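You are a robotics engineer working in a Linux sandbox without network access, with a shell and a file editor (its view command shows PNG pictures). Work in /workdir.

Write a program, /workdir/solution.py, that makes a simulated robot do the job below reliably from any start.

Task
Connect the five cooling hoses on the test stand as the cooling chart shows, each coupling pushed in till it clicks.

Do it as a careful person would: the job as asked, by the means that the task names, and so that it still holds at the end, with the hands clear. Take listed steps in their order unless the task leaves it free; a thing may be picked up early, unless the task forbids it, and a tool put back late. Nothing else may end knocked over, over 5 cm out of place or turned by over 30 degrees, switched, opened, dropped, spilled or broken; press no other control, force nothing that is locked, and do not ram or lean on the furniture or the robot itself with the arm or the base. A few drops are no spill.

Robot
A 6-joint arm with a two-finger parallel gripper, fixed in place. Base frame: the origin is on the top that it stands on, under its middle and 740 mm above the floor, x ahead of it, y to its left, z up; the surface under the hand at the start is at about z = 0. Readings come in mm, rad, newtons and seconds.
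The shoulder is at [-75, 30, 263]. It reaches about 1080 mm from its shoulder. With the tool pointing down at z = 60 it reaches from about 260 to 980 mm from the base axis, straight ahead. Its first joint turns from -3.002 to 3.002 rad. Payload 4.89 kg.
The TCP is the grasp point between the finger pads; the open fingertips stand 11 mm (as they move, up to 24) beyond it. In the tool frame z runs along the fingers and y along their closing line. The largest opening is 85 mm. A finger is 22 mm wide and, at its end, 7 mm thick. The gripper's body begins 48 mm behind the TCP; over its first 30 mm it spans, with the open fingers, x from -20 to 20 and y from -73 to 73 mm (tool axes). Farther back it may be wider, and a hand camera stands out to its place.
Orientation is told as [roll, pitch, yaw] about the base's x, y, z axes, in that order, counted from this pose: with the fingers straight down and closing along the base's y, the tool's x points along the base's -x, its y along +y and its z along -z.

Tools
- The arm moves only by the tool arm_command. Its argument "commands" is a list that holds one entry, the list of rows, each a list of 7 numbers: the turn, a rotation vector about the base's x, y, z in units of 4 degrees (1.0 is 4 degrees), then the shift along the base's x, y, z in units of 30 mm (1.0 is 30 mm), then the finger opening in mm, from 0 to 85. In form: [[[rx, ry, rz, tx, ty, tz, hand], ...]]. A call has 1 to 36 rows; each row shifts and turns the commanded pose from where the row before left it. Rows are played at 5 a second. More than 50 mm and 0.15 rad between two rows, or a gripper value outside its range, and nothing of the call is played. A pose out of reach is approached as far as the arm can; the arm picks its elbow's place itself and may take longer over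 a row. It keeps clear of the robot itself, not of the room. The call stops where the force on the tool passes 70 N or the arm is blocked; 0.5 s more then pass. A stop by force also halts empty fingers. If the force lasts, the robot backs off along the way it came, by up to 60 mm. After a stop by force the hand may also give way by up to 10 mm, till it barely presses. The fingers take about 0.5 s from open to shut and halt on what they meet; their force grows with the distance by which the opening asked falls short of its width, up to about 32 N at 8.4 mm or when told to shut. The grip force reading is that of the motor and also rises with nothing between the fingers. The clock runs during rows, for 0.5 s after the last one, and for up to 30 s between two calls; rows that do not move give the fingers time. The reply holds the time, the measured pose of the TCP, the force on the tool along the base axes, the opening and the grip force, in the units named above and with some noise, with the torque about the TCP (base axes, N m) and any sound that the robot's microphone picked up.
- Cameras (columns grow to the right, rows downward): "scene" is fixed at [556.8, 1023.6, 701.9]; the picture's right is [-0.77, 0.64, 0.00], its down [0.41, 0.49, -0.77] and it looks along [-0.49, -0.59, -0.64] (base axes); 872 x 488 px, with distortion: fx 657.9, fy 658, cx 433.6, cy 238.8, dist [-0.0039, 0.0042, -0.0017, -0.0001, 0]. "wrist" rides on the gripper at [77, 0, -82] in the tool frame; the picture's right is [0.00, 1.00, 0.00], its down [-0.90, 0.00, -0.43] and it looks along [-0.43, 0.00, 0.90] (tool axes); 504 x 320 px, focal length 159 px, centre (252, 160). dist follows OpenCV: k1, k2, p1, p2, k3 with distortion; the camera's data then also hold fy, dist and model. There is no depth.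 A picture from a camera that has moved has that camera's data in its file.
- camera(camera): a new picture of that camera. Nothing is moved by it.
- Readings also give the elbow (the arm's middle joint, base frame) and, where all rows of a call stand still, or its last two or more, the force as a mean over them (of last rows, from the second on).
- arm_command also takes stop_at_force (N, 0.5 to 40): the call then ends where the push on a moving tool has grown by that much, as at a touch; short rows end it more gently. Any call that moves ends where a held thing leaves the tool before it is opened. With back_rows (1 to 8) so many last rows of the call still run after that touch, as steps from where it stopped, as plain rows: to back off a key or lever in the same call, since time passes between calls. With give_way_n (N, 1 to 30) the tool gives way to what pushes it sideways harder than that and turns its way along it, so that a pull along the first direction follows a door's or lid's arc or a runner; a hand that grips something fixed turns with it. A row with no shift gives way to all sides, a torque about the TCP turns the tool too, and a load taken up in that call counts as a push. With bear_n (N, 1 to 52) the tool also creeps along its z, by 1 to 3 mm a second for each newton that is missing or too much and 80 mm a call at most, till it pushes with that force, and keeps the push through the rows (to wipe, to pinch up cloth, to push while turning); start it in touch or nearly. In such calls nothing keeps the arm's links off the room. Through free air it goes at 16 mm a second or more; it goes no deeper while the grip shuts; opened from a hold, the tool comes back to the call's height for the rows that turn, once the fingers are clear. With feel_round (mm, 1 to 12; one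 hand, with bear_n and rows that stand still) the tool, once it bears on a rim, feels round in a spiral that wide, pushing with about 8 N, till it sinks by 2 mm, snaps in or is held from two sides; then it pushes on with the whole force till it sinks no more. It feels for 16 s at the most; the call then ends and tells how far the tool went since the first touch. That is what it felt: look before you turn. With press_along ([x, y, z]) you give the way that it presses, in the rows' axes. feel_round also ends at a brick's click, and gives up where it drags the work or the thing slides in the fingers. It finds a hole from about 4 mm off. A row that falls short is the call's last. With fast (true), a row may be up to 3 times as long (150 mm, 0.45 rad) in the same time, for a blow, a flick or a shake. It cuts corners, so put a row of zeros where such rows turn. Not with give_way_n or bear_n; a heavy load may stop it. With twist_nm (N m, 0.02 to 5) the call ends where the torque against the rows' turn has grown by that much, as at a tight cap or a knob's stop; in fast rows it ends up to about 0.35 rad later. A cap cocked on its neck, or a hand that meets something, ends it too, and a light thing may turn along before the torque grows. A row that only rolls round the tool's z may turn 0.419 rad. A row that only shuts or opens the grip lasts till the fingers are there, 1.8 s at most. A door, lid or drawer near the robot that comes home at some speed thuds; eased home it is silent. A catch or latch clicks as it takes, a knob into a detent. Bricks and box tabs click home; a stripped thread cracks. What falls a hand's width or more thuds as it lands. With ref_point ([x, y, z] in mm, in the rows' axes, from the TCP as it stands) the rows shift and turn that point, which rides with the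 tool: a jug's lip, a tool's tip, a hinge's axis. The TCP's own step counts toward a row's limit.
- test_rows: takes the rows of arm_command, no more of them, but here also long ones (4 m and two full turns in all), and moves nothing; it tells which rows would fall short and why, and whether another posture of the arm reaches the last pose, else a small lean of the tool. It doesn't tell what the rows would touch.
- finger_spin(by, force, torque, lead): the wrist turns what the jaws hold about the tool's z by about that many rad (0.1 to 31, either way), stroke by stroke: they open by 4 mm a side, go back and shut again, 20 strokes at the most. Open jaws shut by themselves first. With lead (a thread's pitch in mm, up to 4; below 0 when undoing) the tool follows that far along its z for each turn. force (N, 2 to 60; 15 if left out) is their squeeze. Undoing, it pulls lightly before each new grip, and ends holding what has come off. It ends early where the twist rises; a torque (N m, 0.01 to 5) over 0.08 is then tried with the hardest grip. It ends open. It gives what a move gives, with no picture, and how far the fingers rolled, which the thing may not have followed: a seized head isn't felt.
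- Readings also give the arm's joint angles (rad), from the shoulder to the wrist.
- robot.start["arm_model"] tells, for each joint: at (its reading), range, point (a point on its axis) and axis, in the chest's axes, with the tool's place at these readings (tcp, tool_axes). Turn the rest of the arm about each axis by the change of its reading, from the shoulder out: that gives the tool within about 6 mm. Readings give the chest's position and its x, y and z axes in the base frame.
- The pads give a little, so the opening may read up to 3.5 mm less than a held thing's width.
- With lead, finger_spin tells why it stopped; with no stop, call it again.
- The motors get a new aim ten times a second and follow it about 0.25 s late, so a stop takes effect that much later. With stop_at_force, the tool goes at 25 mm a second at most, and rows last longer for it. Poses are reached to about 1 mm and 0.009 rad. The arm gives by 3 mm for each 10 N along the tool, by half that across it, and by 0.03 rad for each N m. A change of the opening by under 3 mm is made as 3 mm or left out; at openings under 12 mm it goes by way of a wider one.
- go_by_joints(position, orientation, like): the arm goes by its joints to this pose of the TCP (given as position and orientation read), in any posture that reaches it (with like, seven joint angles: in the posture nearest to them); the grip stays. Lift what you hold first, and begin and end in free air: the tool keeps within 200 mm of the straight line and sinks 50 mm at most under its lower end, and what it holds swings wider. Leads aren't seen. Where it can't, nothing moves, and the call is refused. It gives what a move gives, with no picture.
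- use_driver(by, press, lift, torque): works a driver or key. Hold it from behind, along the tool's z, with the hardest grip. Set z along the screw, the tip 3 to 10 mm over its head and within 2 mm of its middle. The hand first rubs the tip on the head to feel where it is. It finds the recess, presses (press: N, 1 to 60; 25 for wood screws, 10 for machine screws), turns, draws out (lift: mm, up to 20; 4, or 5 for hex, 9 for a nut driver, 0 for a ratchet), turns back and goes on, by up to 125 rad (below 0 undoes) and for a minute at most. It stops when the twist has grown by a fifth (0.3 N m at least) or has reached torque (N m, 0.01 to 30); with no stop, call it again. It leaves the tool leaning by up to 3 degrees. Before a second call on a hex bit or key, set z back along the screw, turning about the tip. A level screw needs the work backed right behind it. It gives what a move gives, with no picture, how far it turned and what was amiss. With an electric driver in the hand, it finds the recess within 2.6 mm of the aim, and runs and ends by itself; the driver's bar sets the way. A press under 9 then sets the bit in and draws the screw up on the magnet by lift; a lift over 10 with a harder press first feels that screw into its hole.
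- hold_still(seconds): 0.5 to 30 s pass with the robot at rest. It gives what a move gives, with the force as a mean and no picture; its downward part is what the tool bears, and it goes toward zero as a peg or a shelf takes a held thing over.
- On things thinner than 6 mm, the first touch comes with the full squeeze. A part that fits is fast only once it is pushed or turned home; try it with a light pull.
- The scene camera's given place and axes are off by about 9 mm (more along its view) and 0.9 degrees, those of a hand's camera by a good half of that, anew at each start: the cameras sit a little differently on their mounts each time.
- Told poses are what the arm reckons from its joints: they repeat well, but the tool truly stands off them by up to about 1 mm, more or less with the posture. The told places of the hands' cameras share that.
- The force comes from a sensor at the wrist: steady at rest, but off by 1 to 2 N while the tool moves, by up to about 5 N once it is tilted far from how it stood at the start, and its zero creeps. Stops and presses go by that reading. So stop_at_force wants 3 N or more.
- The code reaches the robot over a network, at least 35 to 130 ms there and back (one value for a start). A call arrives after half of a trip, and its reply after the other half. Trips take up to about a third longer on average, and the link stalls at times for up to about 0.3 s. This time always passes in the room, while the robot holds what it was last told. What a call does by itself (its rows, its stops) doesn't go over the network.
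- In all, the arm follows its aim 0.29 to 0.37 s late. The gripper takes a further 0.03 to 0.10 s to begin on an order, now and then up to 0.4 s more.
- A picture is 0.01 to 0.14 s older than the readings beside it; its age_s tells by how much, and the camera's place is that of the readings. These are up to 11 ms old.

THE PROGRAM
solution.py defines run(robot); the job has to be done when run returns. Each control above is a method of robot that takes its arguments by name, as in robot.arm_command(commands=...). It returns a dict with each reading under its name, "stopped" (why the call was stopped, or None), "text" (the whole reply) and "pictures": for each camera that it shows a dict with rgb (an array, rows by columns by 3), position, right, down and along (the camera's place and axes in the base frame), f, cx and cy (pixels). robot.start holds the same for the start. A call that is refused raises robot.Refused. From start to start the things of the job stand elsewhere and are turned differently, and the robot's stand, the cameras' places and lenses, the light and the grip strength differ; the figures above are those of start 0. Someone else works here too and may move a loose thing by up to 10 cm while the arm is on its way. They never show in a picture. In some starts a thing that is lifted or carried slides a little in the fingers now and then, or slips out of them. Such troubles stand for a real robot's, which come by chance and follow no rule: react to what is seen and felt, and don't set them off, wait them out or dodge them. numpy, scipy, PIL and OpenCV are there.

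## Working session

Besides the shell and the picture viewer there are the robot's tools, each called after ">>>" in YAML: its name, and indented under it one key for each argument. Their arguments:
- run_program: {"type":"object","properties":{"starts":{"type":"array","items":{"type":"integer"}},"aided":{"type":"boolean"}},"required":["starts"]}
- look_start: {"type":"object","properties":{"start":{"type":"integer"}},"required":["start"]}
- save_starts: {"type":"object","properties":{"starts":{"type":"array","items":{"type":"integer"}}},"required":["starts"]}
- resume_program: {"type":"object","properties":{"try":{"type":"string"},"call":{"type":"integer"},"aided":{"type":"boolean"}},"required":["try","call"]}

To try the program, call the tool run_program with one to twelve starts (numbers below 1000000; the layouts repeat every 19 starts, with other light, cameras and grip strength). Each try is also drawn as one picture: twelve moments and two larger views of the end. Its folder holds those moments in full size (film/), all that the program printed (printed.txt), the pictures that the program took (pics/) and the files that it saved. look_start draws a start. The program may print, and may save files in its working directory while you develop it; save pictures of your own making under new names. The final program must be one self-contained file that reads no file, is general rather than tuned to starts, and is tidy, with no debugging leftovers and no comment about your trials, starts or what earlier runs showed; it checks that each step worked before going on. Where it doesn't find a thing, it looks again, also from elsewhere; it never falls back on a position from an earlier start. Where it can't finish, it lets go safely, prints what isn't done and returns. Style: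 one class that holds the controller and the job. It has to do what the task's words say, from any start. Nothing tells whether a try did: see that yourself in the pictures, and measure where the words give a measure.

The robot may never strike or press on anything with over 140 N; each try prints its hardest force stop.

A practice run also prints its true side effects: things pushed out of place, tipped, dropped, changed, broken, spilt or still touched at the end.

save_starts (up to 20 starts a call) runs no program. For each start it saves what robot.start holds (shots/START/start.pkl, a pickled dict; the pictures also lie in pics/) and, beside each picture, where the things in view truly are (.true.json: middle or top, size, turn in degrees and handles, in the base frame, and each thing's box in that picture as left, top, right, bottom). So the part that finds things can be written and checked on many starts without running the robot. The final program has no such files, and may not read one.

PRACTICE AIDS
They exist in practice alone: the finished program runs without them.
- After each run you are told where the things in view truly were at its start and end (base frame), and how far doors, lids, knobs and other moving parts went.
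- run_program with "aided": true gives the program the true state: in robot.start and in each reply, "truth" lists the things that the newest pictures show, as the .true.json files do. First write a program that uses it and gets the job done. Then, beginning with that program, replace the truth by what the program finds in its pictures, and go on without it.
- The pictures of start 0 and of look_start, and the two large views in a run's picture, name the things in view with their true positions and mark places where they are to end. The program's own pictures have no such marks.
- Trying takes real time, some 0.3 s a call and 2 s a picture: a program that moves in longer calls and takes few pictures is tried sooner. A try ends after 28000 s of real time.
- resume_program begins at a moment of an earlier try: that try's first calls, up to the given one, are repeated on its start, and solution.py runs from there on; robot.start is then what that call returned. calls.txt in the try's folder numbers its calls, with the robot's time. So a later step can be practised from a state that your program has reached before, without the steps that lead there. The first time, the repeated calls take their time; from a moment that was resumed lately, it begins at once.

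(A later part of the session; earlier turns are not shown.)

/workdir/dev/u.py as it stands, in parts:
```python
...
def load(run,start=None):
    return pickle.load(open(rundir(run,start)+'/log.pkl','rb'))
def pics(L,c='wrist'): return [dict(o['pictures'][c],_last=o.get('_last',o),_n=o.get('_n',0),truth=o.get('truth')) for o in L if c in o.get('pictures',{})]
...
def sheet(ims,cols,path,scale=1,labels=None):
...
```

```bash
cd /workdir && cat src/30_find.py; cat dev/wrap.py; cat dev/pb.py
```

```text
    # ---------------------------------------------------------------- finding hoses and couplings

    def balance_white(self, views):
        """Takes the hand camera's colour cast from the white labels on the stand."""
        spots = self.world(lattice(np.add.outer(PORT_S, np.arange(-14, 15, 7)).ravel(), [-29.5, -19.5], [45]))
        rgb = np.vstack([self.sample(view, view.rgb * view.free[..., None], spots) for view in views])
        rgb = rgb[(rgb.max(1) < 250) & (rgb.min(1) > 20)]
        if len(rgb) > 20:
            rgb = rgb[rgb.min(1) >= np.percentile(rgb.min(1), 60)]
            self.balance = np.median(rgb[:, 1:2] / rgb, axis=0).astype(np.float32)

    def find_edge(self, views):
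        """Finds the bench's front edge, where its warm tone gives way to the floor."""
        across = np.arange(-70.0, -330.0, -2.0)
        spots = self.world(lattice(across, np.arange(0, 420, 10), [0])[:, [1, 0, 2]]).reshape(len(across), -1, 3)
        floor, seen = np.zeros((2, len(across)))
        for view in views:
            rgb, free = self.sample(view, view.rgb * self.balance, spots), self.sample(view, view.free, spots) > 0.99
            floor += (free & (rgb[..., 2] > 0.97 * rgb[..., 1])).sum(1)
            seen += free.sum(1)
        beyond = np.cumsum(((2 * floor - seen) / np.maximum(seen, 10))[::-1])[::-1]
        self.edge = across[np.argmax(beyond)] if beyond.max() > 3 else BENCH[2]

    @staticmethod
    def box_depth(origin, rays, box):
        """The depth at which each ray enters a box; infinite where it misses."""
        rays = np.where(np.abs(rays) < 1e-6, 1e-6, rays)
        low, high = [(np.float32(box[k::2] - origin)) / rays for k in (0, 1)]
        enter, leave = np.minimum(low, high), np.maximum(low, high)
        enter = np.maximum(np.maximum(enter[..., 0], enter[..., 1]), enter[..., 2])
        leave = np.minimum(np.minimum(leave[..., 0], leave[..., 1]), leave[..., 2])
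        return np.where((enter < leave) & (enter > 0), enter, np.inf)

    def backdrop(self, view):
        """How far each pixel sees, whether it would show the bare bench, and whether it would show a block."""
        columns, rows = np.meshgrid(*[np.arange(size) for size in view.free.shape[::-1]])
        pixels = (np.dstack([columns, rows]) - view.centre) / view.focal
        view.rays = np.float32(np.dstack([pixels, np.ones_like(rows)]) @ view.rotation.T)
        origin, rays = self.on_stand(view.position), view.rays @ np.float32(self.stand.rotation)
        parts = [self.box_depth(origin, rays, box) for box in STAND_BOXES]
        fixed = parts + [self.box_depth(view.position, view.rays, box) for box in (*MOUNT_BOXES, COLUMN_BOX)]
        fixed += [self.box_depth(origin, rays, (PORT_S[k] - 7, PORT_S[k] + 7, -7, 7, 45, 68)) for k in self.plugged]
        if self.chart is not None:
            frame = self.chart_axes(self.chart)
            eye = (view.position - (*self.chart[:2], 4)) @ frame
            fixed.append(self.box_depth(eye, view.rays @ np.float32(frame), CHART_BOX))
        depth = np.min(fixed, axis=0)
        bench = np.isfinite(self.box_depth(origin, rays, (*BENCH[:2], self.edge, BENCH[3], -1, 0))) & np.isinf(depth)
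        blocks = np.isfinite(np.min([parts[k] for k in WARM_PARTS], axis=0))
        charted = np.isfinite(fixed[-1]) & (self.chart is not None)
        grow = np.ones((5, 5), np.uint8)
        return (np.float32(np.minimum(depth, 5000)), cv2.erode(np.float32(bench), grow),
                cv2.dilate(np.float32(blocks), grow), cv2.dilate(np.float32(charted), grow))

    def classify(self, view):
        """Works out how much each pixel looks like each hose and like brass, and where the backdrop does too."""
        if view.maps is not None:
            return
        view.depth, bench, blocks, charted = self.backdrop(view)
        rgb = cv2.GaussianBlur(view.rgb * np.float32(self.balance), (0, 0), 0.6)
        total = rgb.sum(2) + 15
        redness, warmth = (rgb[..., 0] - rgb[..., 1]) / total, (rgb[..., 1] - rgb[..., 2]) / total
        bare = (bench * view.free > 0) & (warmth > 0.02) & (warmth < 0.11)
        level, tint = (np.median(total[bare]), np.median(warmth[bare])) if bare.sum() > 500 else (380, 0.06)
        light = total / level
        warm = ramp(warmth - 0.6 * np.maximum(redness - 0.1, 0), 0.10, 0.17) * ramp(redness, -0.10, -0.05)
        maps = {"blue": ramp(-warmth - 0.5 * redness, 0.10, 0.22),
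                "yellow": warm * ramp(warmth - redness + 0.1 * np.clip(light - 0.9, 0, 0.5), 0.135, 0.185),
                "green": ramp(-redness, 0.05, 0.17) * ramp(warmth, 0.03, 0.08),
                "white": (ramp(tint - warmth + 0.02 * np.clip(light - 1, 0, 1), 0.022, 0.045) * ramp(light, 0.7, 1.0)
                          * ramp(warmth, -0.05, -0.03) * ramp(-np.abs(redness), -0.08, -0.05)),
                "red": ramp(redness - 2 * np.abs(warmth), 0.04, 0.20)}
        maps["white"] *= 1 - cv2.dilate(maps["blue"], np.ones((5, 5)))
        brass = warm * ramp(redness - warmth - 0.04 * np.minimum(light - 1, 0), -0.225, -0.175)
        view.maps = np.float32(np.dstack([maps[colour] for colour in COLOURS] + [brass]))
        view.glare = np.float32(ramp(light, 1.35, 1.6))
        vague = {"white": 1 - bench, "yellow": np.maximum(blocks, charted), "red": np.maximum(blocks / 2, charted)}
        view.vague = np.dstack([vague.get(colour, charted) for colour in COLOURS] + [vague["yellow"]])

    def carve(self, views, points):
        """For each point and colour, how well all the pictures agree that there is something of that colour."""
        votes, weights, witnesses = np.zeros((3, len(points), BRASS + 1), np.float32)
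        for view in views:
            self.classify(view)
            depth = (points - view.position) @ view.rotation[:, 2]
            free, limit = self.sample(view, np.dstack([view.free, view.depth]), points).T
            seen = np.flatnonzero((free > 0.99) & (depth < limit + 3) & (depth > 60))
            if len(seen):
                maps, vague = self.sample(view, view.maps, points[seen]), self.sample(view, view.vague, points[seen])
                covered = (maps * (1 - vague)).max(1, keepdims=True) * (1 - maps)
                weight = (1 - 0.7 * vague * maps) * (1 - 0.7 * covered)
                votes[seen] += weight * np.log(0.95 * maps + 0.05)
                weights[seen] += weight
                witnesses[seen] += maps * (1 - vague)
        return np.exp(votes / np.maximum(weights, 1e-3)) * ramp(weights, 0.3, 0.6), witnesses

    def hull(self, views, box=BENCH):
        """Carves a grid over a box of the stand frame."""
        ranges = [np.arange(low, high, VOXEL) + VOXEL / 2 for low, high in zip(box[::2], box[1::2])]
        points = np.float32(self.world(lattice(*ranges)))
        shape = tuple(len(values) for values in ranges)
        agree, witnesses = np.zeros((2, len(points), BRASS + 1), np.float32)
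        hinted = np.zeros(len(points), np.float32)
        for view in views:
            self.classify(view)
            hinted += self.sample(view, view.maps.max(2) * view.free, points)
        chosen = np.flatnonzero(hinted > 1.0)
        agree[chosen], witnesses[chosen] = self.carve(views, points[chosen])
        return Record(points=points.reshape(shape + (3,)), agree=agree.reshape(shape + (-1,)),
                      sure=(agree * ramp(witnesses, 0.9, 1.5)).reshape(shape + (-1,)))

    def patch(self, view, colour, centre, axis):
        """The pixels round a coupling: their rays, what they show and how far they may be trusted."""
        self.classify(view)
        channel = COLOURS.index(colour)
        middle, depth = self.project(view, centre + 9 * axis)
        if depth < 60:
            return None
        size = np.linalg.norm(centre + 9 * axis - view.position) / depth * 46 * view.focal / depth
        window = tuple(slice(max(int(at - size), 0), max(int(at + size), 0)) for at in middle[::-1])
        rays, blur = unit(view.rays[window].reshape(-1, 3)), 1.2 * depth / view.focal
        near = np.max(self.cover(view.position, rays, centre, axis, blur, grow=5.0), axis=0) > 0.5
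        near &= view.free[window].ravel() > 0.99
        hidden = near & (view.depth[window].ravel() < depth - 8)
        near &= ~hidden
        if near.sum() < max(30, 3 * hidden.sum()):
            return None
        maps, vague, glare = view.maps[window], view.vague[window], view.glare[window]
        own, pale = maps[..., channel], [COLOURS.index(name) for name in ("yellow", "white") if name != colour]
        metal = np.maximum(maps[..., BRASS] * (1 - own), (maps * (1 - vague))[..., pale].max(2) * glare)
        body = ndimage.grey_closing(np.minimum(own + metal, 1), 4)
        foreign = np.delete(maps * (1 - vague), [channel, BRASS], axis=2).max(2)
        doubt = np.maximum(own * vague[..., channel], metal * vague[..., BRASS])
        shine = glare * (own if colour in ("white", "yellow") else 0)
        layers = {"own": own, "metal": body - own if colour != "yellow" else metal, "body": body, "shine": shine,
                  "doubt": doubt, "trust": 1 - 0.8 * foreign * (1 - maps[..., BRASS])}
        return Record(origin=view.position, rays=rays[near], blur=blur,
                      **{name: layer.ravel()[near] for name, layer in layers.items()})

    @staticmethod
    def cover(origin, rays, centre, axis, blur, grow=0.0):
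        """How much of each ray's pixel the hose's stub, the sleeve, the nut and the stem each fill."""
        offset = origin - centre
        cosine = rays @ axis
        sine = np.sqrt(np.maximum(1 - cosine ** 2, 1e-3))
        miss = np.abs(rays @ np.cross(axis, offset)) / sine
        along = offset @ axis + cosine * (cosine * (offset @ axis) - rays @ offset) / sine ** 2
        shares = []
        for start, end, radius in (STUB, SLEEVE, NUT, STEM):
            slack = np.sqrt(np.maximum((radius + grow) ** 2 - miss ** 2, 0)) * np.abs(cosine)
            start -= 10 * (start == STUB[0] and not grow)
            inside = np.minimum(along - start, end + 2.5 * grow * (end == STEM[1]) + grow - along) * sine + slack
            shares.append(ramp(radius + grow - miss, -blur, blur) * ramp(inside, -blur, blur))
        return shares

    def compare(self, patch, centre, axis):
        """What a coupling would show against what the patch shows: (drawn, seen, weight) for plastic, brass, both."""
        stub, sleeve, nut, stem = self.cover(patch.origin, patch.rays, centre, axis, patch.blur)
        plastic, metal = np.minimum(stub + sleeve, 1), np.minimum(nut + stem, 1)
        body = np.maximum(np.maximum(stub, stem), np.minimum(sleeve + nut, 1))
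        plastic = plastic if (patch.origin - centre) @ axis < NUT[0] else body - metal
        plastic = np.clip(plastic, 0, body)
        metal = body - plastic
        weight = patch.trust * (1 - 0.85 * patch.doubt * (1 - body)) * (1 - 0.5 * patch.shine * metal)
        return np.array([[plastic, metal, body], [patch.own, patch.metal, patch.body], [weight, weight / 2, weight]])

    @staticmethod
    def descend(misses, count, steps=7):
        """Least squares from zero for values in mm, by damped Gauss-Newton steps of limited length."""
        values = np.zeros(count)
        now = misses(values)
        for _ in range(steps):
            slopes = np.array([(misses(values + step) - now) / 0.3 for step in np.eye(count) * 0.3])
            step = -np.linalg.solve(slopes @ slopes.T + 0.02 * np.eye(count), slopes @ now)
            tries = [values + step * min(share, 3 / max(np.abs(step).max(), 1e-6)) for share in (0.4, 1.0, 2.0)]
            results = [misses(trial) for trial in tries]
            best = int(np.argmin([result @ result for result in results]))
            if results[best] @ results[best] > 0.999 * (now @ now):
                break
            values, now = tries[best], results[best]
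        return values

    def matches(self, patches, centre, axis):
        """From 0 to 1: how well a coupling's plastic, its brass and its outline each match the patches."""
        drawn, seen, weight = np.concatenate([self.compare(patch, centre, axis) for patch in patches], axis=2)
        shared = (weight * np.minimum(drawn, seen)).sum(1)
        scores = shared / np.maximum((weight * np.maximum(drawn, seen)).sum(1), 20)
        scores[1] = shared[1] / max((weight[1] * drawn[1]).sum(), 20)
        return scores

    @staticmethod
    def clearances(centre, axis):
        """How high the sleeve's end, the nut's end and the tip of a coupling are over the bench."""
        level = np.hypot(axis[0], axis[1])
        return centre[2] + axis[2] * np.array([SLEEVE[0], NUT[1], STEM[1] - 3.5]) - (7.5 * level, 7.5 * level, 3.5)

    def fit_coupling(self, views, colour, centre, axis, rounds=2):
        """Fits a coupling's place and direction to the pictures that show it best."""
        def placed(values):
            return centre + values[:3] - 6 * frame @ values[3:] / 20, unit(axis + frame @ values[3:] / 20)

        def misses(values):
            drawn, seen, weight = np.concatenate([self.compare(patch, *placed(values)) for patch in patches], axis=2)
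            sunk = np.minimum(self.clearances(*placed(values)), 0)
            return np.concatenate([((drawn - seen) * weight).ravel(), 3 * sunk])

        score = 0.0
        for _ in range(rounds):
            patches = [self.patch(view, colour, centre, axis) for view in views]
            patches = sorted(filter(None, patches), key=lambda patch: patch.blur)[:4]
            if len(patches) < 2:
                return Record(colour=colour, centre=centre, axis=axis, score=0.0)
            frame = axes(axis, np.cross(axis, (0.3, 0.2, 1)))[:, :2]
            centre, axis = placed(self.descend(misses, 5))
            score = float(self.matches(patches, centre, axis).prod() ** (2 / 3))
            if score < 0.2:
                break
        return Record(colour=colour, centre=centre, axis=axis, score=score)

    def guesses(self, hull, colour):
        """Likely (centre, axis) of couplings in a hull: a thick piece of the colour, brass ahead, hose behind."""
        channel = COLOURS.index(colour)
        own, brass = [ndimage.gaussian_filter((hull.agree[..., k] + hull.sure[..., k]) / 2, 0.9, mode="constant")
                      for k in (channel, BRASS)]
        rank = own * ndimage.maximum_filter(brass, 9) * (ndimage.maximum_filter(
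            np.maximum(hull.sure[..., channel], hull.sure[..., BRASS]), 9) > 0.6)
        cells = np.argwhere(rank > 0.04)
        cells = cells[np.argsort(-rank[tuple(cells.T)])[:3000]]
        count = np.arange(300) + 0.5
        ways = heading(count * 2.39996, np.arcsin(count / 150 - 1))

        def along(volume, distance):
            spots = cells[:, None] + ways * distance / VOXEL
            return ndimage.map_coordinates(volume, spots.reshape(-1, 3).T, order=1).reshape(spots.shape[:2])

        if not len(cells):
            return []
        thick, behind = own[tuple(cells.T)][:, None] * along(brass, 16) * (1.05 - along(own, 17)), along(own, -16)
        by_stem, by_hose = thick * (along(brass, 27) + 0.1) * (behind + 0.05), thick * behind * along(own, -30)
        centres, found = np.float64(hull.points[tuple(cells.T)]), []
        for fits in [by_stem] * 7 + [by_hose] * 3:
            cell, way = np.unravel_index(np.argmax(fits), fits.shape)
            centre, axis = centres[cell], self.stand.rotation @ ways[way]
            if fits[cell, way] > 0.002 and all(np.linalg.norm(centre - a) > 9 or axis @ b < 0.85 for a, b in found):
                found.append((centre, axis))
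            fits[np.ix_(np.linalg.norm(centres - centre, axis=1) < 20, ways @ ways[way] > -0.2)] = 0
        return found

    def buried(self, end):
        """Whether a supposed coupling would lie inside the stand or the chart."""
        spots = end.centre + np.outer([-4, 6, 16], end.axis)
        solids = [(self.on_stand(spots), box) for box in STAND_BOXES]
        if self.chart is not None:
            solids.append(((spots - (*self.chart[:2], 4)) @ self.chart_axes(self.chart), CHART_BOX))
        return any(np.linalg.norm(points - np.clip(points, box[::2], box[1::2]), axis=1).min() < 3
                   for points, box in solids)

    def couplings(self, views, hull, colours):
        """The loose couplings of these hoses that the pictures show, the surest first."""
        taken = [self.port(number) + UP * height for number in self.plugged for height in (7, SEATED)]
        found = [self.fit_coupling(views, colour, centre, axis) for colour in colours
                 for centre, axis in self.guesses(hull, colour)
                 if all(np.linalg.norm(centre - spot) > 14 for spot in taken)]
        kept = []
        for end in sorted(found, key=lambda end: -end.score):
            spots = [end.centre, end.centre + 16 * end.axis]
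            rivals = [other for other in kept if other.colour == end.colour]
            if (end.score > 0.33 and not self.buried(end) and len(rivals) < max(len(self.open_ports(end.colour)), 1)
                    and all(np.linalg.norm(end.centre - other.centre) > 45 for other in rivals)
                    and not (taken and spatial.distance.cdist(spots, taken).min() < 12)):
                end.centre, end.axis = self.settled(end.centre, end.axis, np.zeros(3))
                kept.append(end)
                taken += spots
        return kept

    @staticmethod
    def hose_line(hull, colour):
        """Points along the middle of a hose, as far as the hull shows it."""
        sure = hull.sure[..., COLOURS.index(colour)]
        labels, _ = ndimage.label(ndimage.binary_dilation(sure > 0.45), np.ones((3, 3, 3)))
        sizes = np.bincount(labels[sure > 0.45], minlength=labels.max() + 1)
        chosen = (sure > 0.45) & (sizes[labels] >= 14)
        points, weights = np.float64(hull.points[chosen]), sure[chosen] ** 3
        if not len(points):
            return points
        tree = spatial.cKDTree(points)
        for _ in range(2):
            points = np.array([np.average(tree.data[near], axis=0, weights=weights[near])
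                               for near in tree.query_ball_point(points, 9.5)])
        return points[np.unique(np.round(points / 2.5), axis=0, return_index=True)[1]]

    def traced(self, colour, points):
        """Of the points that look like a hose, the run that joins its couplings, or that hangs on its one coupling."""
        anchors = ([end.centre - 12 * end.axis for end in self.ends if end.colour == colour]
                   + [self.port(number) + UP * (SEATED + 12) for number in self.plugged
                      if self.plugged[number] == colour])
        if not anchors or not len(points):
            return points
        points = np.vstack(anchors[:2] + [points])
        hops = spatial.distance.cdist(points, points)
        if len(anchors) == 1:
            labels = sparse.csgraph.connected_components(hops < 16)[1]
            return points[labels == labels[0]]
        before = sparse.csgraph.dijkstra(hops ** 2 + 9, indices=0, return_predecessors=True)[1]
        run, at = [], 1
        while at:
            hop = hops[at, before[at]]
            run.append(np.linspace(points[at], points[before[at]], int(hop / 3) + 2)[:-1 if hop < 60 else 1])
            at = before[at]
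        return np.vstack(run)

    def map_hoses(self, views, colours, box=BENCH):
        """Notes where the hoses run inside a box, and where the loose couplings of some of them are."""
        def inside(points):
            local = self.on_stand(points)
            return ((local > box[::2]) & (local < box[1::2])).all(-1)

        hull = self.hull(views, box)
        found = self.couplings(views, hull, colours)
        self.ends = found + [end for end in self.ends if end.colour not in colours and self.open_ports(end.colour)]
        for colour, points in self.lines.items():
            self.lines[colour] = self.traced(colour, np.vstack([points[~inside(points)], self.hose_line(hull, colour)]))
        return found

    def burden(self, colour):
        """How many other loose hoses lie on top of this one."""
        def between_couplings(name):
            points = self.lines[name]
            for end in self.ends:
                points = points[np.linalg.norm(points - end.centre, axis=1) > 20]
            return points

        own, count = between_couplings(colour), 0
        for other in COLOURS:
            points = between_couplings(other)
            if other != colour and len(self.open_ports(other)) == 2 and len(own) and len(points):
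                distance = spatial.distance.cdist(own[:, :2], points[:, :2])
                if distance.min() < 9:
                    near = distance < distance.min() + 14
                    count += points[near.any(0), 2].mean() > own[near.any(1), 2].mean() + 2
        return count


_run = run
import time as _time
_t0 = _time.time(); WALL_CLOCK = 2400
class _Spy:
    def __init__(s, robot):
        s._r = robot; s.start = robot.start; s.Refused = robot.Refused; s.log = [dict(robot.start, _call='start')]; s.truth = robot.start.get('truth'); s.n = 0; s.lines = []
        s.last = robot.start
    def __getattr__(s, name):
        def call(**k):
            s.n += 1
            if _time.time() - _t0 > WALL_CLOCK: raise SystemError('dev wall clock')
            if s.n % 50 == 0: s.lines.append(f'[{s.n}] clock {_time.time() - _t0:.0f} cpu {_time.process_time():.0f}')
            o = getattr(s._r, name)(**k)
            if 'position' in o: s.last = o
            s.log.append(dict(o, _call=name, _args=k, _n=s.n, _last={q: s.last[q] for q in ('position', 'orientation', 'width', 'time', 'joint angles', 'force', 'text')}))
            for l in o['text'].splitlines():
                if 'leant' in l or 'out of reach, app' in l or 'thud' in l or (l.startswith('stopped') and 'as much as was asked' not in l): s.lines.append(f'[{s.n}] !! ' + l[:160])
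            if o.get('truth') is not None: s.truth = o['truth']
            return o
        return call
def _dbg(self, tag, *a, pic=False):
    r = self.robot
    if not hasattr(r, 'n'):
        print(tag, *a); return
    if pic: r.camera(camera='scene'); r.log[-1]['_tag'] = tag
    tr = ''
    T = lambda col: [t for t in (r.truth or []) if t['name'] == col + ' coupling']
    def nearest(col, p):
        c = T(col)
        return min(c, key=lambda t: np.linalg.norm(t['centre'] - p)) if c else None
    if tag == 'close':
        e = a[0]; t = nearest(e.colour, e.centre + 13.5 * e.axis)
        a = (e.colour, e.score, a[1], 'tilt %.0f' % np.degrees(np.arccos(abs(e.axis[2]))))
        if t: tr = 'err', ((t['centre'] - e.centre - 13.5 * e.axis) @ self.stand.rotation).round(1), t['tilt']
    if tag == 'hover':
        t = nearest(self.held.colour, a[0])
        if t: tr = 'err', ((t['centre'] - a[0]) @ self.stand.rotation).round(1), t['tilt']
        a = a[1:]
    if tag == 'hang':
        tr = [self.on_stand(t['centre']).round() for t in T(self.held.colour)]
    f = lambda x: round(float(x), 2) if isinstance(x, (float, np.floating)) else x
    line = ' '.join(map(str, (f"[{r.n}|{r.last['time']:.0f}]", tag, *map(f, a), tr))).replace('array', '').replace('np.float64', '')
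    r.lines.append(line)
HoseJob.dbg = _dbg
def run(robot):
    import pickle
    np.set_printoptions(precision=2, suppress=True, linewidth=200)
    spy = _Spy(robot)
    try:
        _run(spy)
    finally:
        open('dbg.txt', 'w').write('\n'.join(spy.lines) + '\n')
        pickle.dump(spy.log, open('log.pkl', 'wb'))
FAULTS = 0
_carry = HoseJob.carry
def _faulty(self, poses):
    r = self.robot
    if FAULTS and hasattr(r, 'lines'):
        if 'rng' not in vars(r):
            r.rng = np.random.default_rng(int(np.asarray(r.start['pictures']['scene']['rgb']).sum())); r.faults = 0
        if r.faults < FAULTS and len(poses) > 4 and r.rng.random() < 0.002 * len(poses) + 0.02:
            r.faults += 1; k = int(r.rng.integers(1, len(poses)))
            self.play(poses[:k]); self.set_opening(26); self.set_opening(0)
            self.dbg('FAULT', self.held.colour, len(self.open_ports(self.held.colour)), k, len(poses), self.on_stand(self.position).round(), self.width)
            return _carry(self, [self.aim])
    return _carry(self, poses)
HoseJob.carry = _faulty
"""playback: python3 dev/pb.py RUN START CALL...  -> dev/state_RUN_START_CALL.pkl (job state just before that call)"""
import sys,pickle,importlib,numpy as np,time
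from u import load
np.set_printoptions(precision=2, suppress=True, linewidth=200)
class End(BaseException): pass
class Playback:
    Refused=RuntimeError
    def __init__(s,L,stops,tag): s.L=L; s.start=L[0]; s.k=0; s.stops=stops; s.tag=tag
    def __getattr__(s,name):
        def call(**k):
            s.k+=1
            if s.k in s.stops:
                d={q:v for q,v in vars(s.job).items() if q!='robot'}
                pickle.dump(d,open('/workdir/dev/state_%s_%d.pkl'%(s.tag,s.k),'wb'))
                if s.k==max(s.stops): raise End
            o=s.L[s.k]
            assert o['_call']==name,(s.k,name,o['_call'])
            return o
        return call
def state(run,st,call,cls):
    from q1 import Fake
    L=load(run,st); j=cls(Fake(L[0])); d=pickle.load(open('/workdir/dev/state_%d_%d_%d.pkl'%(run,st,call),'rb')); d.pop('mount'); d['tried']=[t if isinstance(t,tuple) else (t,np.zeros(3)) for t in d['tried']]; vars(j).update(d); j.update_fixtures(); return j,L
if __name__=='__main__':
    run,st,*stops=map(int,sys.argv[1:]); m=importlib.import_module('sol_%03d'%run)
    r=Playback(load(run,st),stops,'%d_%d'%(run,st)); j=m.HoseJob(m._Spy(r)); r.job=j
    try: j.work()
    except End: print('saved')
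```

```bash
cd /workdir && ls runs | tail -5 && ls runs/* | tail -30 | head -20; cat dev/u.py; cat dev/j3.py; cat dev/ed.py
```

```text
017_start71
017_start72
017_start73
017_start75
017_start95

runs/017_start73:
calls.txt
dbg.txt
film
film.png
log.pkl
pics
printed.txt
solution.py

runs/017_start75:
calls.txt
dbg.txt
film
film.png
log.pkl
pics
printed.txt
solution.py
import pickle,cv2,numpy as np,json,glob,os
from scipy.spatial.transform import Rotation as Rot
def rundir(run,start=None):
    return sorted(glob.glob(f'/workdir/runs/{int(run):03d}_start{"*" if start is None else start}'))[0]
def load(run,start=None):
    return pickle.load(open(rundir(run,start)+'/log.pkl','rb'))
def pics(L,c='wrist'): return [dict(o['pictures'][c],_last=o.get('_last',o),_n=o.get('_n',0),truth=o.get('truth')) for o in L if c in o.get('pictures',{})]
def camR(p): return np.column_stack([p['right'],p['down'],p['along']])
def ray(p,u,v):
    d=camR(p)@np.array([(u-p['cx'])/p['f'],(v-p['cy'])/p['f'],1]); return d/np.linalg.norm(d)
def proj(p,X):
    q=(np.asarray(X,float)-p['position'])@camR(p); return np.stack([q[...,0]/q[...,2]*p['f']+p['cx'],q[...,1]/q[...,2]*p['f']+p['cy']],-1)
def sheet(ims,cols,path,scale=1,labels=None):
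    ims=[cv2.resize(np.ascontiguousarray(i[...,::-1]),None,fx=scale,fy=scale,interpolation=cv2.INTER_CUBIC if scale>1 else cv2.INTER_AREA) for i in ims]
    h=max(i.shape[0] for i in ims);w=max(i.shape[1] for i in ims)
    rows=(len(ims)+cols-1)//cols
    out=np.zeros((h*rows,w*cols,3),np.uint8)
    for k,i in enumerate(ims):
        cv2.putText(i,str(labels[k] if labels else k),(4,18),0,0.6,(255,0,255),2)
        out[k//cols*h:k//cols*h+i.shape[0],k%cols*w:k%cols*w+i.shape[1]]=i
    cv2.imwrite(path,out)
from u import *
import sys
np.set_printoptions(precision=2, suppress=True, linewidth=200)
run,st=int(sys.argv[1]),int(sys.argv[2]); L=load(run,st)
from core import *
j=HoseJob(Record(start=L[0])); sc=j.make_view(L[0]['pictures']['scene'],False); j.spot_stand(sc)
for o in L:
    if int(sys.argv[3])<=o.get('_n',0)<=int(sys.argv[4]):
        a=o['_args']
        if 'position' in o and o['_call']!='camera':
            j.note(o)
            print(o['_n'],o['_call'],len(a.get('commands',[[]])[0]),{k:v for k,v in a.items() if k!='commands'},'tip',j.on_stand(j.position+23.7*j.rotation[:,2]).round(1),'z',j.rotation[:,2]@j.stand.rotation,'x',j.rotation[:,0]@j.stand.rotation,'F',(j.force@j.stand.rotation).round(1),'w',j.width,o['stopped'] and o['stopped'][:70])
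        else: print(o['_n'],o['_call'],a.get('camera',''),o['text'][:60] if o['_call']=='test_rows' else '')
def sub(f, old, new, n=1):
    p='/workdir/src/'+f; s=open(p).read()
    assert s.count(old)==n, (f, s.count(old), old)
    open(p,'w').write(s.replace(old,new))
def method(f, name, new):
    import re
    p='/workdir/src/'+f; s=open(p).read()
    m=re.search(r'(    @staticmethod\n)?    def %s\(.*?(?=\n    (?:def |@|# ---)|\n\ndef |\Z)'%name, s, re.S)
    assert m, name
    open(p,'w').write(s[:m.start()]+new.strip('\n')+'\n'*bool(new)+s[m.end()+(not new):])
```

```bash
cd /workdir && d=$(ls -d runs/*017*/*101* runs/*017*101* 2>/dev/null | head -1); echo $d; cat $d/dbg.txt 2>/dev/null | grep -v clock | cut -c1-260
```

```text
runs/017_start101
[25|32] bearings [279.7 565.8   0. ] 45.51 [373.96 349.24   3.98] {'blue': [1, 4], 'yellow': [0, 2], 'green': [3, 6], 'white': [7, 8], 'red': [5, 9]} 
[66|52] ends g0.67@143,70,7 g0.59@480,52,7 y0.58@416,-141,7 r0.56@-7,-78,7 w0.55@80,-131,7 b0.54@350,168,7 w0.52@350,-138,10 r0.50@325,-68,7 b0.49@22,81,7 -5.18 ('blue', ([23., 82.,  7.]), 'push') 
[72|99] pushed blue 0.0 [-0.4  -0.78 -0.04] 
[101|124] ends g0.69@143,70,7 g0.58@480,52,7 y0.58@417,-141,7 r0.55@-7,-78,7 b0.54@350,168,7 w0.54@81,-132,10 b0.53@19,103,7 w0.53@349,-139,11 r0.50@325,-68,7 -10.96 ('blue', ([ 20., 104.,   7.]), 'grasp') 
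[110|147] close blue 0.58 [0.85 0.75 0.83] tilt 86 ('err', ([ 0.3,  1.8, -0.2]), 90)
[115|153] taken 0.95 32 86.0 4.5 14.4 0.0 
[121|172] hover 14.4 ('err', ([-0.6, -0.7, -1.5]), 1)
[131|184] in 0.29 0.9/4 2.6/5 3.4/7 6.2/6 6.9/10 7.5/14 8.2/18 12.5/13 [ 0.7 -1.7 12.6] heard: snap 14.4 
[145|196] ends b0.54@183,-82,22 7.29 ('blue', ([184., -82.,  22.]), 'grasp') 
[154|209] close blue 0.63 [0.83 0.74 0.75] tilt 54 ('err', ([-1.6,  0.6, -0.1]), 57)
[159|216] taken 10.12 32 86.0 8.0 14.4 0.0 
[163|225] hover 14.4 ('err', ([-1. ,  0.5,  0.5]), 1)
[171|235] in 4.88 4.7/8 6.4/6 7.5/11 8.2/16 9.2/20 13.3/12 [ 1.5  0.4 12. ] heard: snap 14.4 
[207|260] ends g0.69@144,70,7 r0.63@326,-68,7 y0.62@420,-142,7 g0.62@480,52,7 r0.58@-7,-78,7 w0.54@80,-131,7 w0.46@349,-139,10 -5.29 ('green', ([144.,  71.,   7.]), 'push') 
[213|297] pushed green 0.0 [-4.93  3.51  5.04] 
[214] !! out of reach, approached as far as the arm can: row 3 (row 3: the arm would meet the robot's body; short by 6.0 mm and 0.0 rad)
[241|327] ends y0.62@420,-142,7 r0.62@326,-68,7 g0.61@481,64,7 r0.59@-7,-78,7 w0.56@80,-131,7 g0.51@144,88,7 w0.47@348,-139,11 -11.09 ('green', ([144.,  89.,   7.]), 'grasp') 
[250|345] close green 0.68 [0.85 0.89 0.87] tilt 90 ('err', ([-0.3,  2.1,  0.6]), 92)
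[255|352] taken 0.91 32 86.0 4.5 14.4 0.0 
[261|373] hover 13.9 ('err', ([ 0.1, -0.8, -0.5]), 3)
[265|379] rim -1.13 ['-1.2/9', '-1.2/16'] 
[274|389] in 4.27 4.0/3 5.6/6 6.1/10 6.9/14 7.7/19 11.8/11 [ 1.8  0.6 10.7] heard: snap 13.9 
[288|400] ends g0.63@287,-87,28 0.72 ('green', ([288., -87.,  29.]), 'grasp') 
[297|410] close green 0.7 [0.82 0.89 0.78] tilt 38 ('err', ([-0.2,  0.4,  0.4]), 43)
[302|416] taken 0.72 32 80.0 8.0 13.9 0.0 
[306|424] hover 13.9 ('err', ([-0.2,  0.3,  1.5]), 3)
[315|436] in 1.37 2.7/4 3.6/6 6.3/4 7.6/10 8.5/14 9.4/20 13.2/11 [ 0.4 -0.4 11.1] heard: snap 13.9 
[332|449] ends r0.65@325,-69,7 y0.61@420,-142,7 r0.59@-6,-78,7 w0.55@80,-131,7 y0.49@144,-65,18 w0.47@348,-139,11 0.91 ('yellow', ([ 421., -143.,    7.]), 'grasp') 
[341|468] close yellow 0.57 [0.73 0.57 0.87] tilt 87 ('err', ([-1.6,  1.1, -0.7]), 90)
[346|474] taken 0.91 32 86.0 4.5 13.9 0.0 
[352|493] hover 13.9 ('err', ([-1. , -2.9, -0.5]), 10)
[356|500] rim -0.25 ['-0.3/7', '-0.2/16'] 
[361|506] rim -0.21 ['-0.1/8', '-0.2/16'] 
[366|512] rim 0.04 ['0.1/8', '0.2/17'] 
[371|517] rim -0.27 ['-0.2/9', '-0.2/17'] 
[376|523] rim 0.27 ['0.3/8', '0.4/16'] 
[381|529] rim -0.18 ['-0.2/9', '-0.2/16'] 
[386|535] rim -0.28 ['-0.3/9', '-0.3/17'] 
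[405|554] in 3.05 3.1/8 5.6/8 5.5/13 6.0/19 6.9/24 7.3/26 7.5/27 7.8/29 7.9/29 7.9/30 8.0/30 8.1/30 11.4/22r-9 11.3/27r-9 11.3/31r-9 11.3/31r-9 [-1.8  2.5 30.7]  13.9 
[411|562] rim 1.65 ['1.7/9', '1.7/16'] 
[416|568] rim 1.53 ['1.6/9', '1.6/16'] 
[421|574] rim 1.47 ['1.4/7', '1.4/14'] 
[426|580] rim 1.97 ['2.2/8', '2.2/16'] 
[430|582] SETBACK the yellow coupling did not click into LOWER IN 
[463|624] ends r0.66@325,-69,7 w0.62@347,-140,7 w0.59@80,-131,7 r0.58@-7,-78,7 y0.55@31,-139,22 y0.55@252,-69,127 4.91 ('white', ([ 347., -140.,    7.]), 'grasp') 
[472|647] close white 0.68 [0.88 0.75 0.86] tilt 88 ('err', ([-0.9,  1.5, -0.7]), 90)
[477|653] taken 0.91 32 86.0 4.5 14.4 0.0 
[482|669] hover 14.4 ('err', ([-0.2, -0.5, -0.5]), 0)
[491|679] in 0.69 1.6/5 3.5/8 5.8/5 6.4/10 7.3/15 8.9/12 12.1/11 [ 1.   0.3 11.3] heard: snap 14.4 
[505|691] ends w0.60@251,-111,35 5.1 ('white', ([ 251., -111.,   35.]), 'grasp') 
[514|701] close white 0.68 [0.88 0.8  0.87] tilt 19 ('err', ([-1.4, -0.2,  0. ]), 26)
[519|706] taken 1.0 32 80.0 8.0 14.4 0.0 
[523|713] hover 14.4 ('err', ([-1.2, -1.1, -0.5]), 5)
[527|720] rim 0.27 ['0.3/9', '0.3/17'] 
[536|730] in 3.77 4.3/7 6.3/5 7.5/9 8.5/14 8.9/19 12.9/11 [-0.6  0.3 10.9] heard: snap 13.9 
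[565|755] ends r0.64@325,-69,7 y0.57@251,-66,142 y0.57@32,-139,21 r0.54@-6,-78,7 0.36 ('yellow', ([252., -67., 142.]), 'grasp') 
[574|773] close yellow 0.53 [0.7  0.73 0.78] tilt 65 ('err', ([-0.6,  1.2, -0.7]), 76)
[579|779] taken 0.34 32 80.0 8.0 4.8 0.0 
[580|779] SETBACK the fingers did not close on the yellow coupling alone 
[619|815] ends y0.60@253,-60,122 r0.60@-7,-78,7 y0.57@37,-127,25 r0.54@326,-68,7 1.23 ('yellow', ([  37., -128.,   25.]), 'grasp') 
[628|834] close yellow 0.63 [0.75 0.8  0.87] tilt 46 ('err', ([-0.3,  1.8,  0.1]), 50)
[633|840] taken 1.2 32 80.0 8.0 13.9 0.0 
[638|854] hover 13.9 ('err', ([0.4, 0.8, 1.5]), 2)
[647|866] in 2.45 3.3/5 4.6/8 6.7/5 7.6/8 8.4/12 9.0/16 13.5/10 [ 0.5 -1.  10.1] heard: snap 13.9 
[692|911] ends  inf None 
[693|911] SETBACK found no coupling that can be taken 
[738|963] ends  inf None 
[739|963] SETBACK found no coupling that can be taken 
[784|1012] ends  inf None 
[785|1012] SETBACK found no coupling that can be taken 
[827|1061] ends  inf None 
[828|1061] SETBACK found no coupling that can be taken 
[870|1107] ends  inf None 
[871|1107] SETBACK found no coupling that can be taken 
[887|1121] ends r0.64@325,-69,7 r0.58@-6,-79,7 6.71 ('red', ([326., -70.,   7.]), 'push') 
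[893|1145] pushed red 0.0 [11.2  -8.6   3.24] 
[908|1159] ends r0.68@327,-81,7 r0.59@-8,-87,7 3.77 ('red', ([ -9., -87.,   7.]), 'grasp') 
[917|1174] close red 0.72 [0.88 0.76 0.86] tilt 87 ('err', ([ 0.2,  0.6, -0.5]), 90)
[922|1181] taken 4.05 26 86.0 2.2 14.4 0.0 
[927|1197] hover 13.9 ('err', ([-1.2, -0.3, -0.5]), 1)
[936|1208] in 0.38 1.3/4 3.1/6 5.7/4 6.5/9 7.2/13 8.1/17 11.8/10 [ 1.6 -1.8 10. ] heard: snap 13.9 
[950|1219] ends r0.63@354,-110,35 1.02 ('red', ([ 354., -110.,   35.]), 'grasp') 
[959|1228] close red 0.61 [0.88 0.75 0.86] tilt 12 ('err', ([-1.3, -0.6,  0.6]), 15)
[964|1233] taken 1.0 32 74.0 8.0 14.4 0.0 
[968|1240] hover 13.9 ('err', ([-0.5,  0.1,  0.5]), 2)
[977|1251] in 1.36 2.4/5 4.1/6 6.7/4 7.6/9 8.3/13 9.3/18 13.2/11 [ 0.7 -0.2 11. ] heard: snap 13.9 
```

View /workdir/runs/017_start101/film.png

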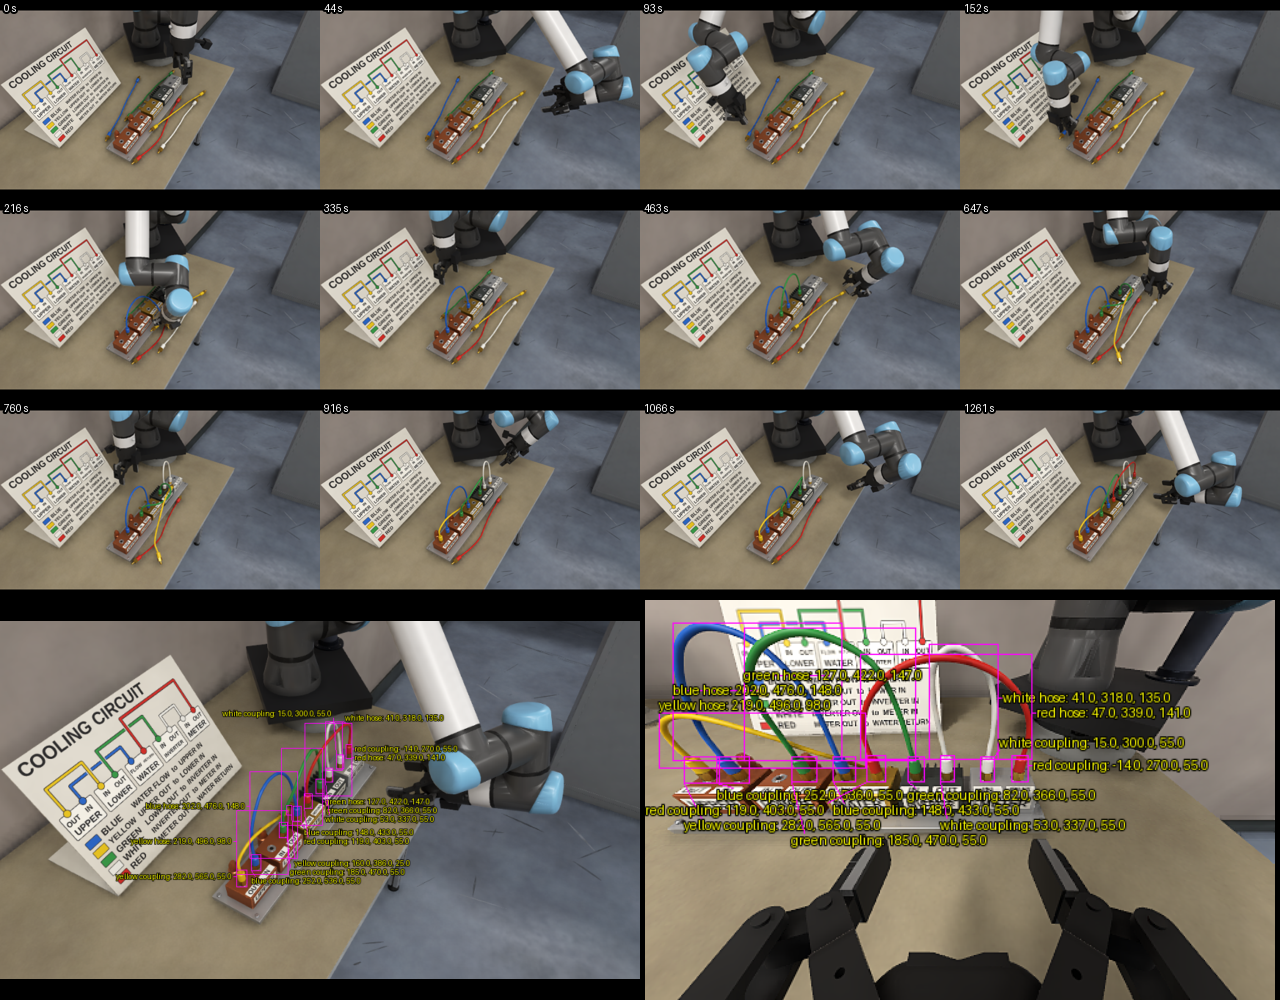

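```bash
cd /workdir && export PYTHONPATH=dev:$PYTHONPATH && cat > /tmp/a.py <<'E'
from u import *
L=load(17,101)
P=[p for p in pics(L) if 648<=p['_n']<=740]
print([p['_n'] for p in P])
sheet([p['rgb'] for p in P[:12]],3,'v/s101a.png',labels=[p['_n'] for p in P[:12]])
for p in P[:1]+P[-1:]:
    print([(t['name'],t['centre'],t.get('tilt')) for t in p['truth'] if 'yellow' in t['name']])
E
python3 /tmp/a.py
```

```text
[653, 656, 659, 662, 665, 668, 671, 674, 677, 680, 683, 686, 689, 692, 696, 699, 702, 705, 708, 711, 714, 717, 720, 723, 726, 729, 732, 735, 738]
[('yellow hose', [219.0, 496.0, 98.0], None), ('yellow coupling', [160.0, 386.0, 25.0], 53), ('yellow coupling', [282.0, 565.0, 55.0], 1)]
[('yellow hose', [219.0, 496.0, 98.0], None), ('yellow coupling', [160.0, 386.0, 25.0], 53), ('yellow coupling', [282.0, 565.0, 55.0], 1)]
```

View /workdir/v/s101a.png

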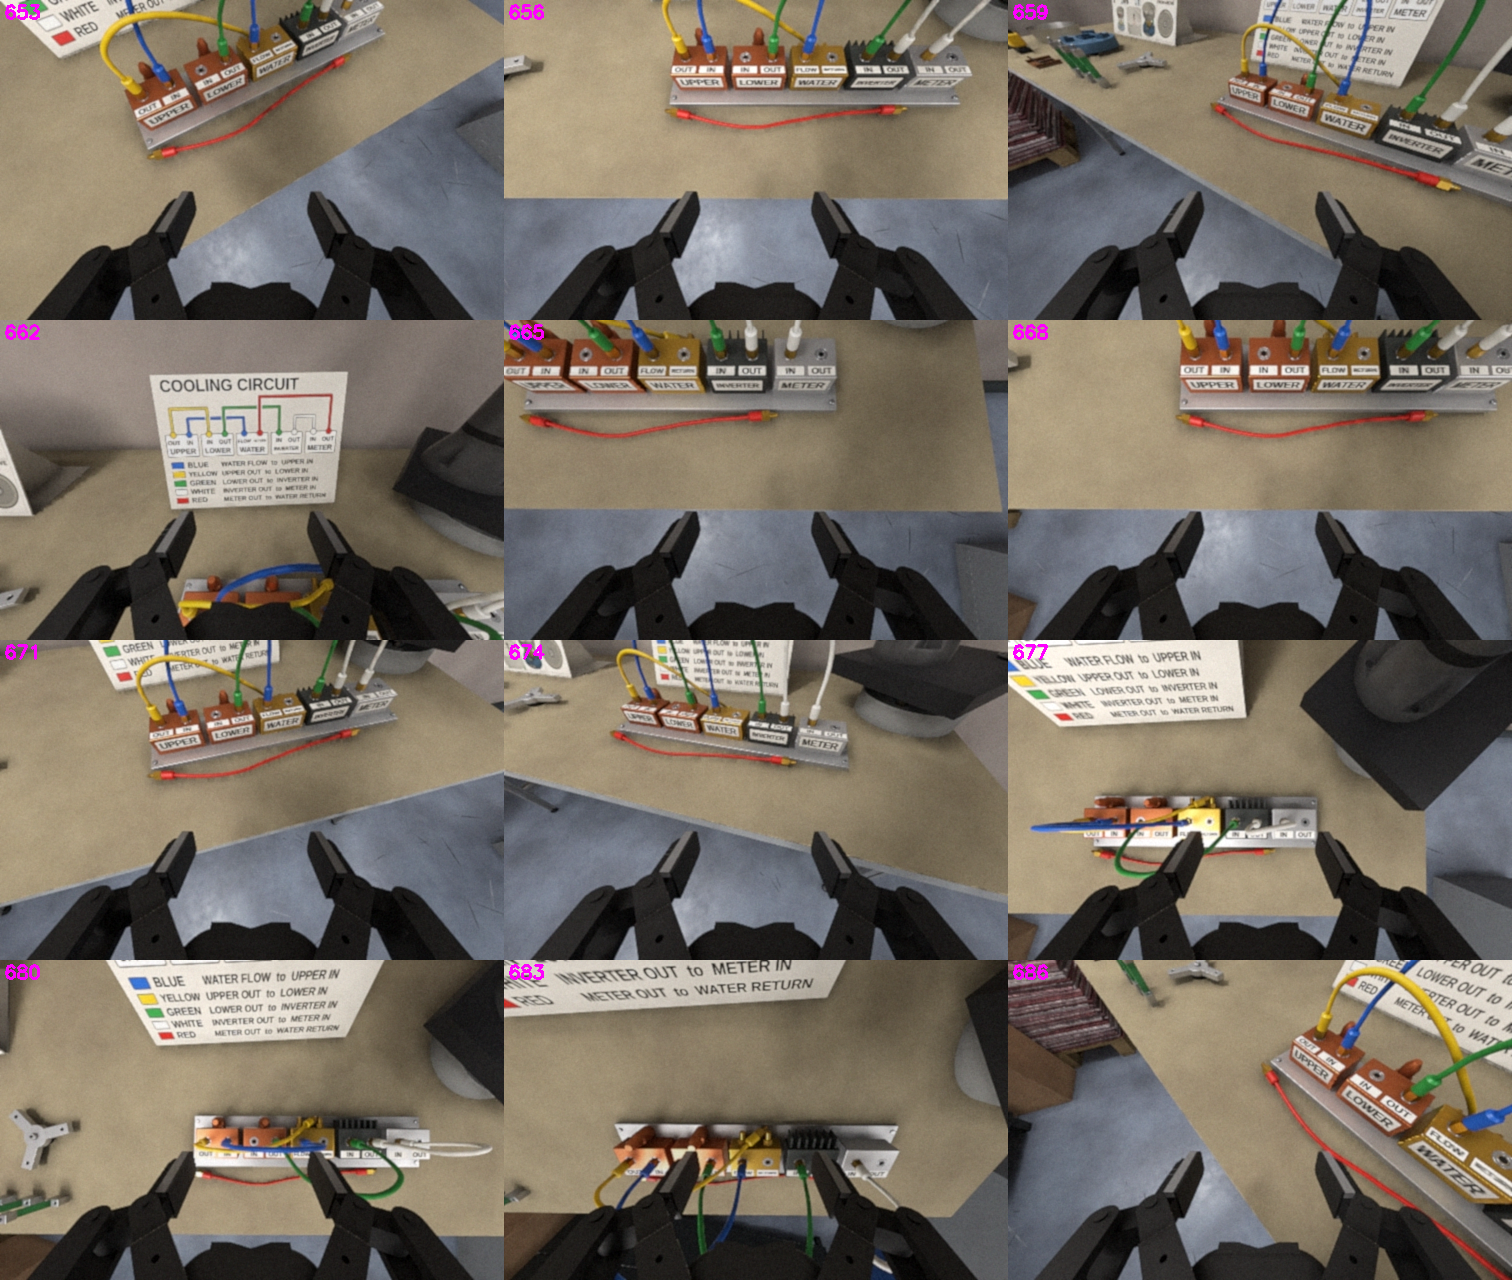

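```bash
cd /workdir && export PYTHONPATH=dev:$PYTHONPATH && python3 dev/j3.py 17 101 426 436; python3 dev/j3.py 17 101 346 353; ls dev/state_17_* 2>/dev/null; cat dev/why.py
```

```text
426 arm_command 1 {} tip [93.   6.  81.5] z [-0.15  0.98 -0.15] x [-0.03  0.15  0.99] F [ 2.6  2.8 13.9] w 13.9 None
427 arm_command 2 {} tip [93.2  6.2 85.7] z [-0.15  0.98 -0.16] x [-0.03  0.16  0.99] F [ 0.3  2.3 -2.8] w 13.9 None
428 arm_command 3 {} tip [ 93.4 -63.7 128.8] z [-0.15  0.99 -0.07] x [-0.01  0.07  1.  ] F [-0.   3.  -2.1] w 13.9 None
429 test_rows  every row is in reach
430 camera scene 
431 arm_command 36 {} tip [ 147.6 -164.4  296.4] z [-0.07  0.   -1.  ] x [ 1.    0.01 -0.07] F [-0.6  0.9 -0.6] w 13.9 None
432 arm_command 31 {} tip [   3.7 -166.    22.7] z [-0.07  0.   -1.  ] x [ 1.    0.01 -0.07] F [ 0.3 -0.4 -0.3] w 13.9 None
433 arm_command 1 {} tip [   3.7 -166.    22.6] z [-0.07  0.   -1.  ] x [ 1.    0.01 -0.07] F [ 0.1 -0.5 -0.1] w 25.6 None
434 arm_command 5 {} tip [   9.2 -166.    97.2] z [-0.07 -0.   -1.  ] x [ 1.    0.01 -0.07] F [ 0.4 -0.4 -0.3] w 25.6 None
435 test_rows  every row is in reach
436 arm_command 27 {} tip [ 83.7  53.3 227. ] z [-0.01  0.95 -0.31] x [-0.    0.31  0.95] F [ 1.   1.8 -1.8] w 85.2 None
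346 arm_command 1 {} tip [ 420.4 -131.2    1.9] z [ 0.07 -0.02 -1.  ] x [-0.93  0.35 -0.07] F [ 0.1 -0.1  1.3] w 13.9 None
347 arm_command 6 {} tip [ 421.1 -130.8   41.7] z [ 0.07 -0.02 -1.  ] x [-0.93  0.35 -0.07] F [ 0.8 -0.1 -0.4] w 13.9 None
348 arm_command 36 {} tip [ 140.1 -114.8  267.8] z [-0.04  0.99 -0.15] x [-0.79  0.06  0.61] F [ 1.6  2.3 -2.7] w 13.9 None
349 arm_command 9 {} tip [ 112.4 -115.1  267.5] z [-0.04  0.99 -0.15] x [-0.79  0.06  0.61] F [ 1.5  1.8 -2.6] w 13.9 None
350 arm_command 19 {} tip [ 93.4 -63.9 128.2] z [-0.15  0.99 -0.08] x [-0.01  0.07  1.  ] F [ 1.4  2.7 -2.2] w 13.9 None
351 arm_command 10 {} tip [92.4 11.  97.6] z [-0.15  0.99 -0.07] x [-0.01  0.07  1.  ] F [ 1.3  2.1 -2.2] w 13.9 None
352 camera wrist 
353 arm_command 3 {} tip [92.5 10.9 97.6] z [-0.15  0.99 -0.07] x [-0.01  0.07  1.  ] F [ 1.2  1.9 -2.2] w 13.9 None
from core import *
import sys
from collections import Counter
def why_not(self,poses,margin=8.0,floor=25.0,obstacles=None,opening=None,arm_margin=6.0):
    obstacles = self.obstacles() if obstacles is None else obstacles
    opening = max(self.opening, 16.0) if opening is None else opening
    boxes, before = self.hand_boxes(opening), None
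    for k,pose in enumerate(poses):
        at='@%d/%d'%(k,len(poses))
        posture = self.solve(pose)
        if posture is None: return 'ik'+at
        if (before is not None and np.abs(posture[0] - before).max() > 0.6): return 'jump'+at
        before, links = posture
        if not self.pan_range[0] < before[0] < self.pan_range[1]: return 'pan'+at
        if self.heights(pose, boxes).min() < floor: return 'floor'+at
        _, t, z = self.on_stand(links[:, :3]).T
        if (t + links[:, 3]).max() > WALL - 8: return 'wall'+at
        if (z - links[:, 3] < np.where(t > self.edge - 45, 18, 0)).any(): return 'linkfloor'+at
        low=np.flatnonzero(z - links[:, 3] < 290)
        if self.arm_gap(links,obstacles)<min(margin+2,arm_margin):
            c=[clearance(links[[i]],obstacles) for i in low]; return 'link%d'%(low[np.argmin(c)])+at
        if self.gap(pose, boxes, obstacles) < margin: return 'hand'+at
    return 'ok'
def spy(j):
    """counts the verdicts of passable by calling line"""
    C=Counter()
    def p(*a,**k):
        r=why_not(j,*a,**k); f=sys._getframe(1); C[(f.f_code.co_name,f.f_lineno,r.split('@')[0])]+=1; return r=='ok'
    j.passable=p; return C
```

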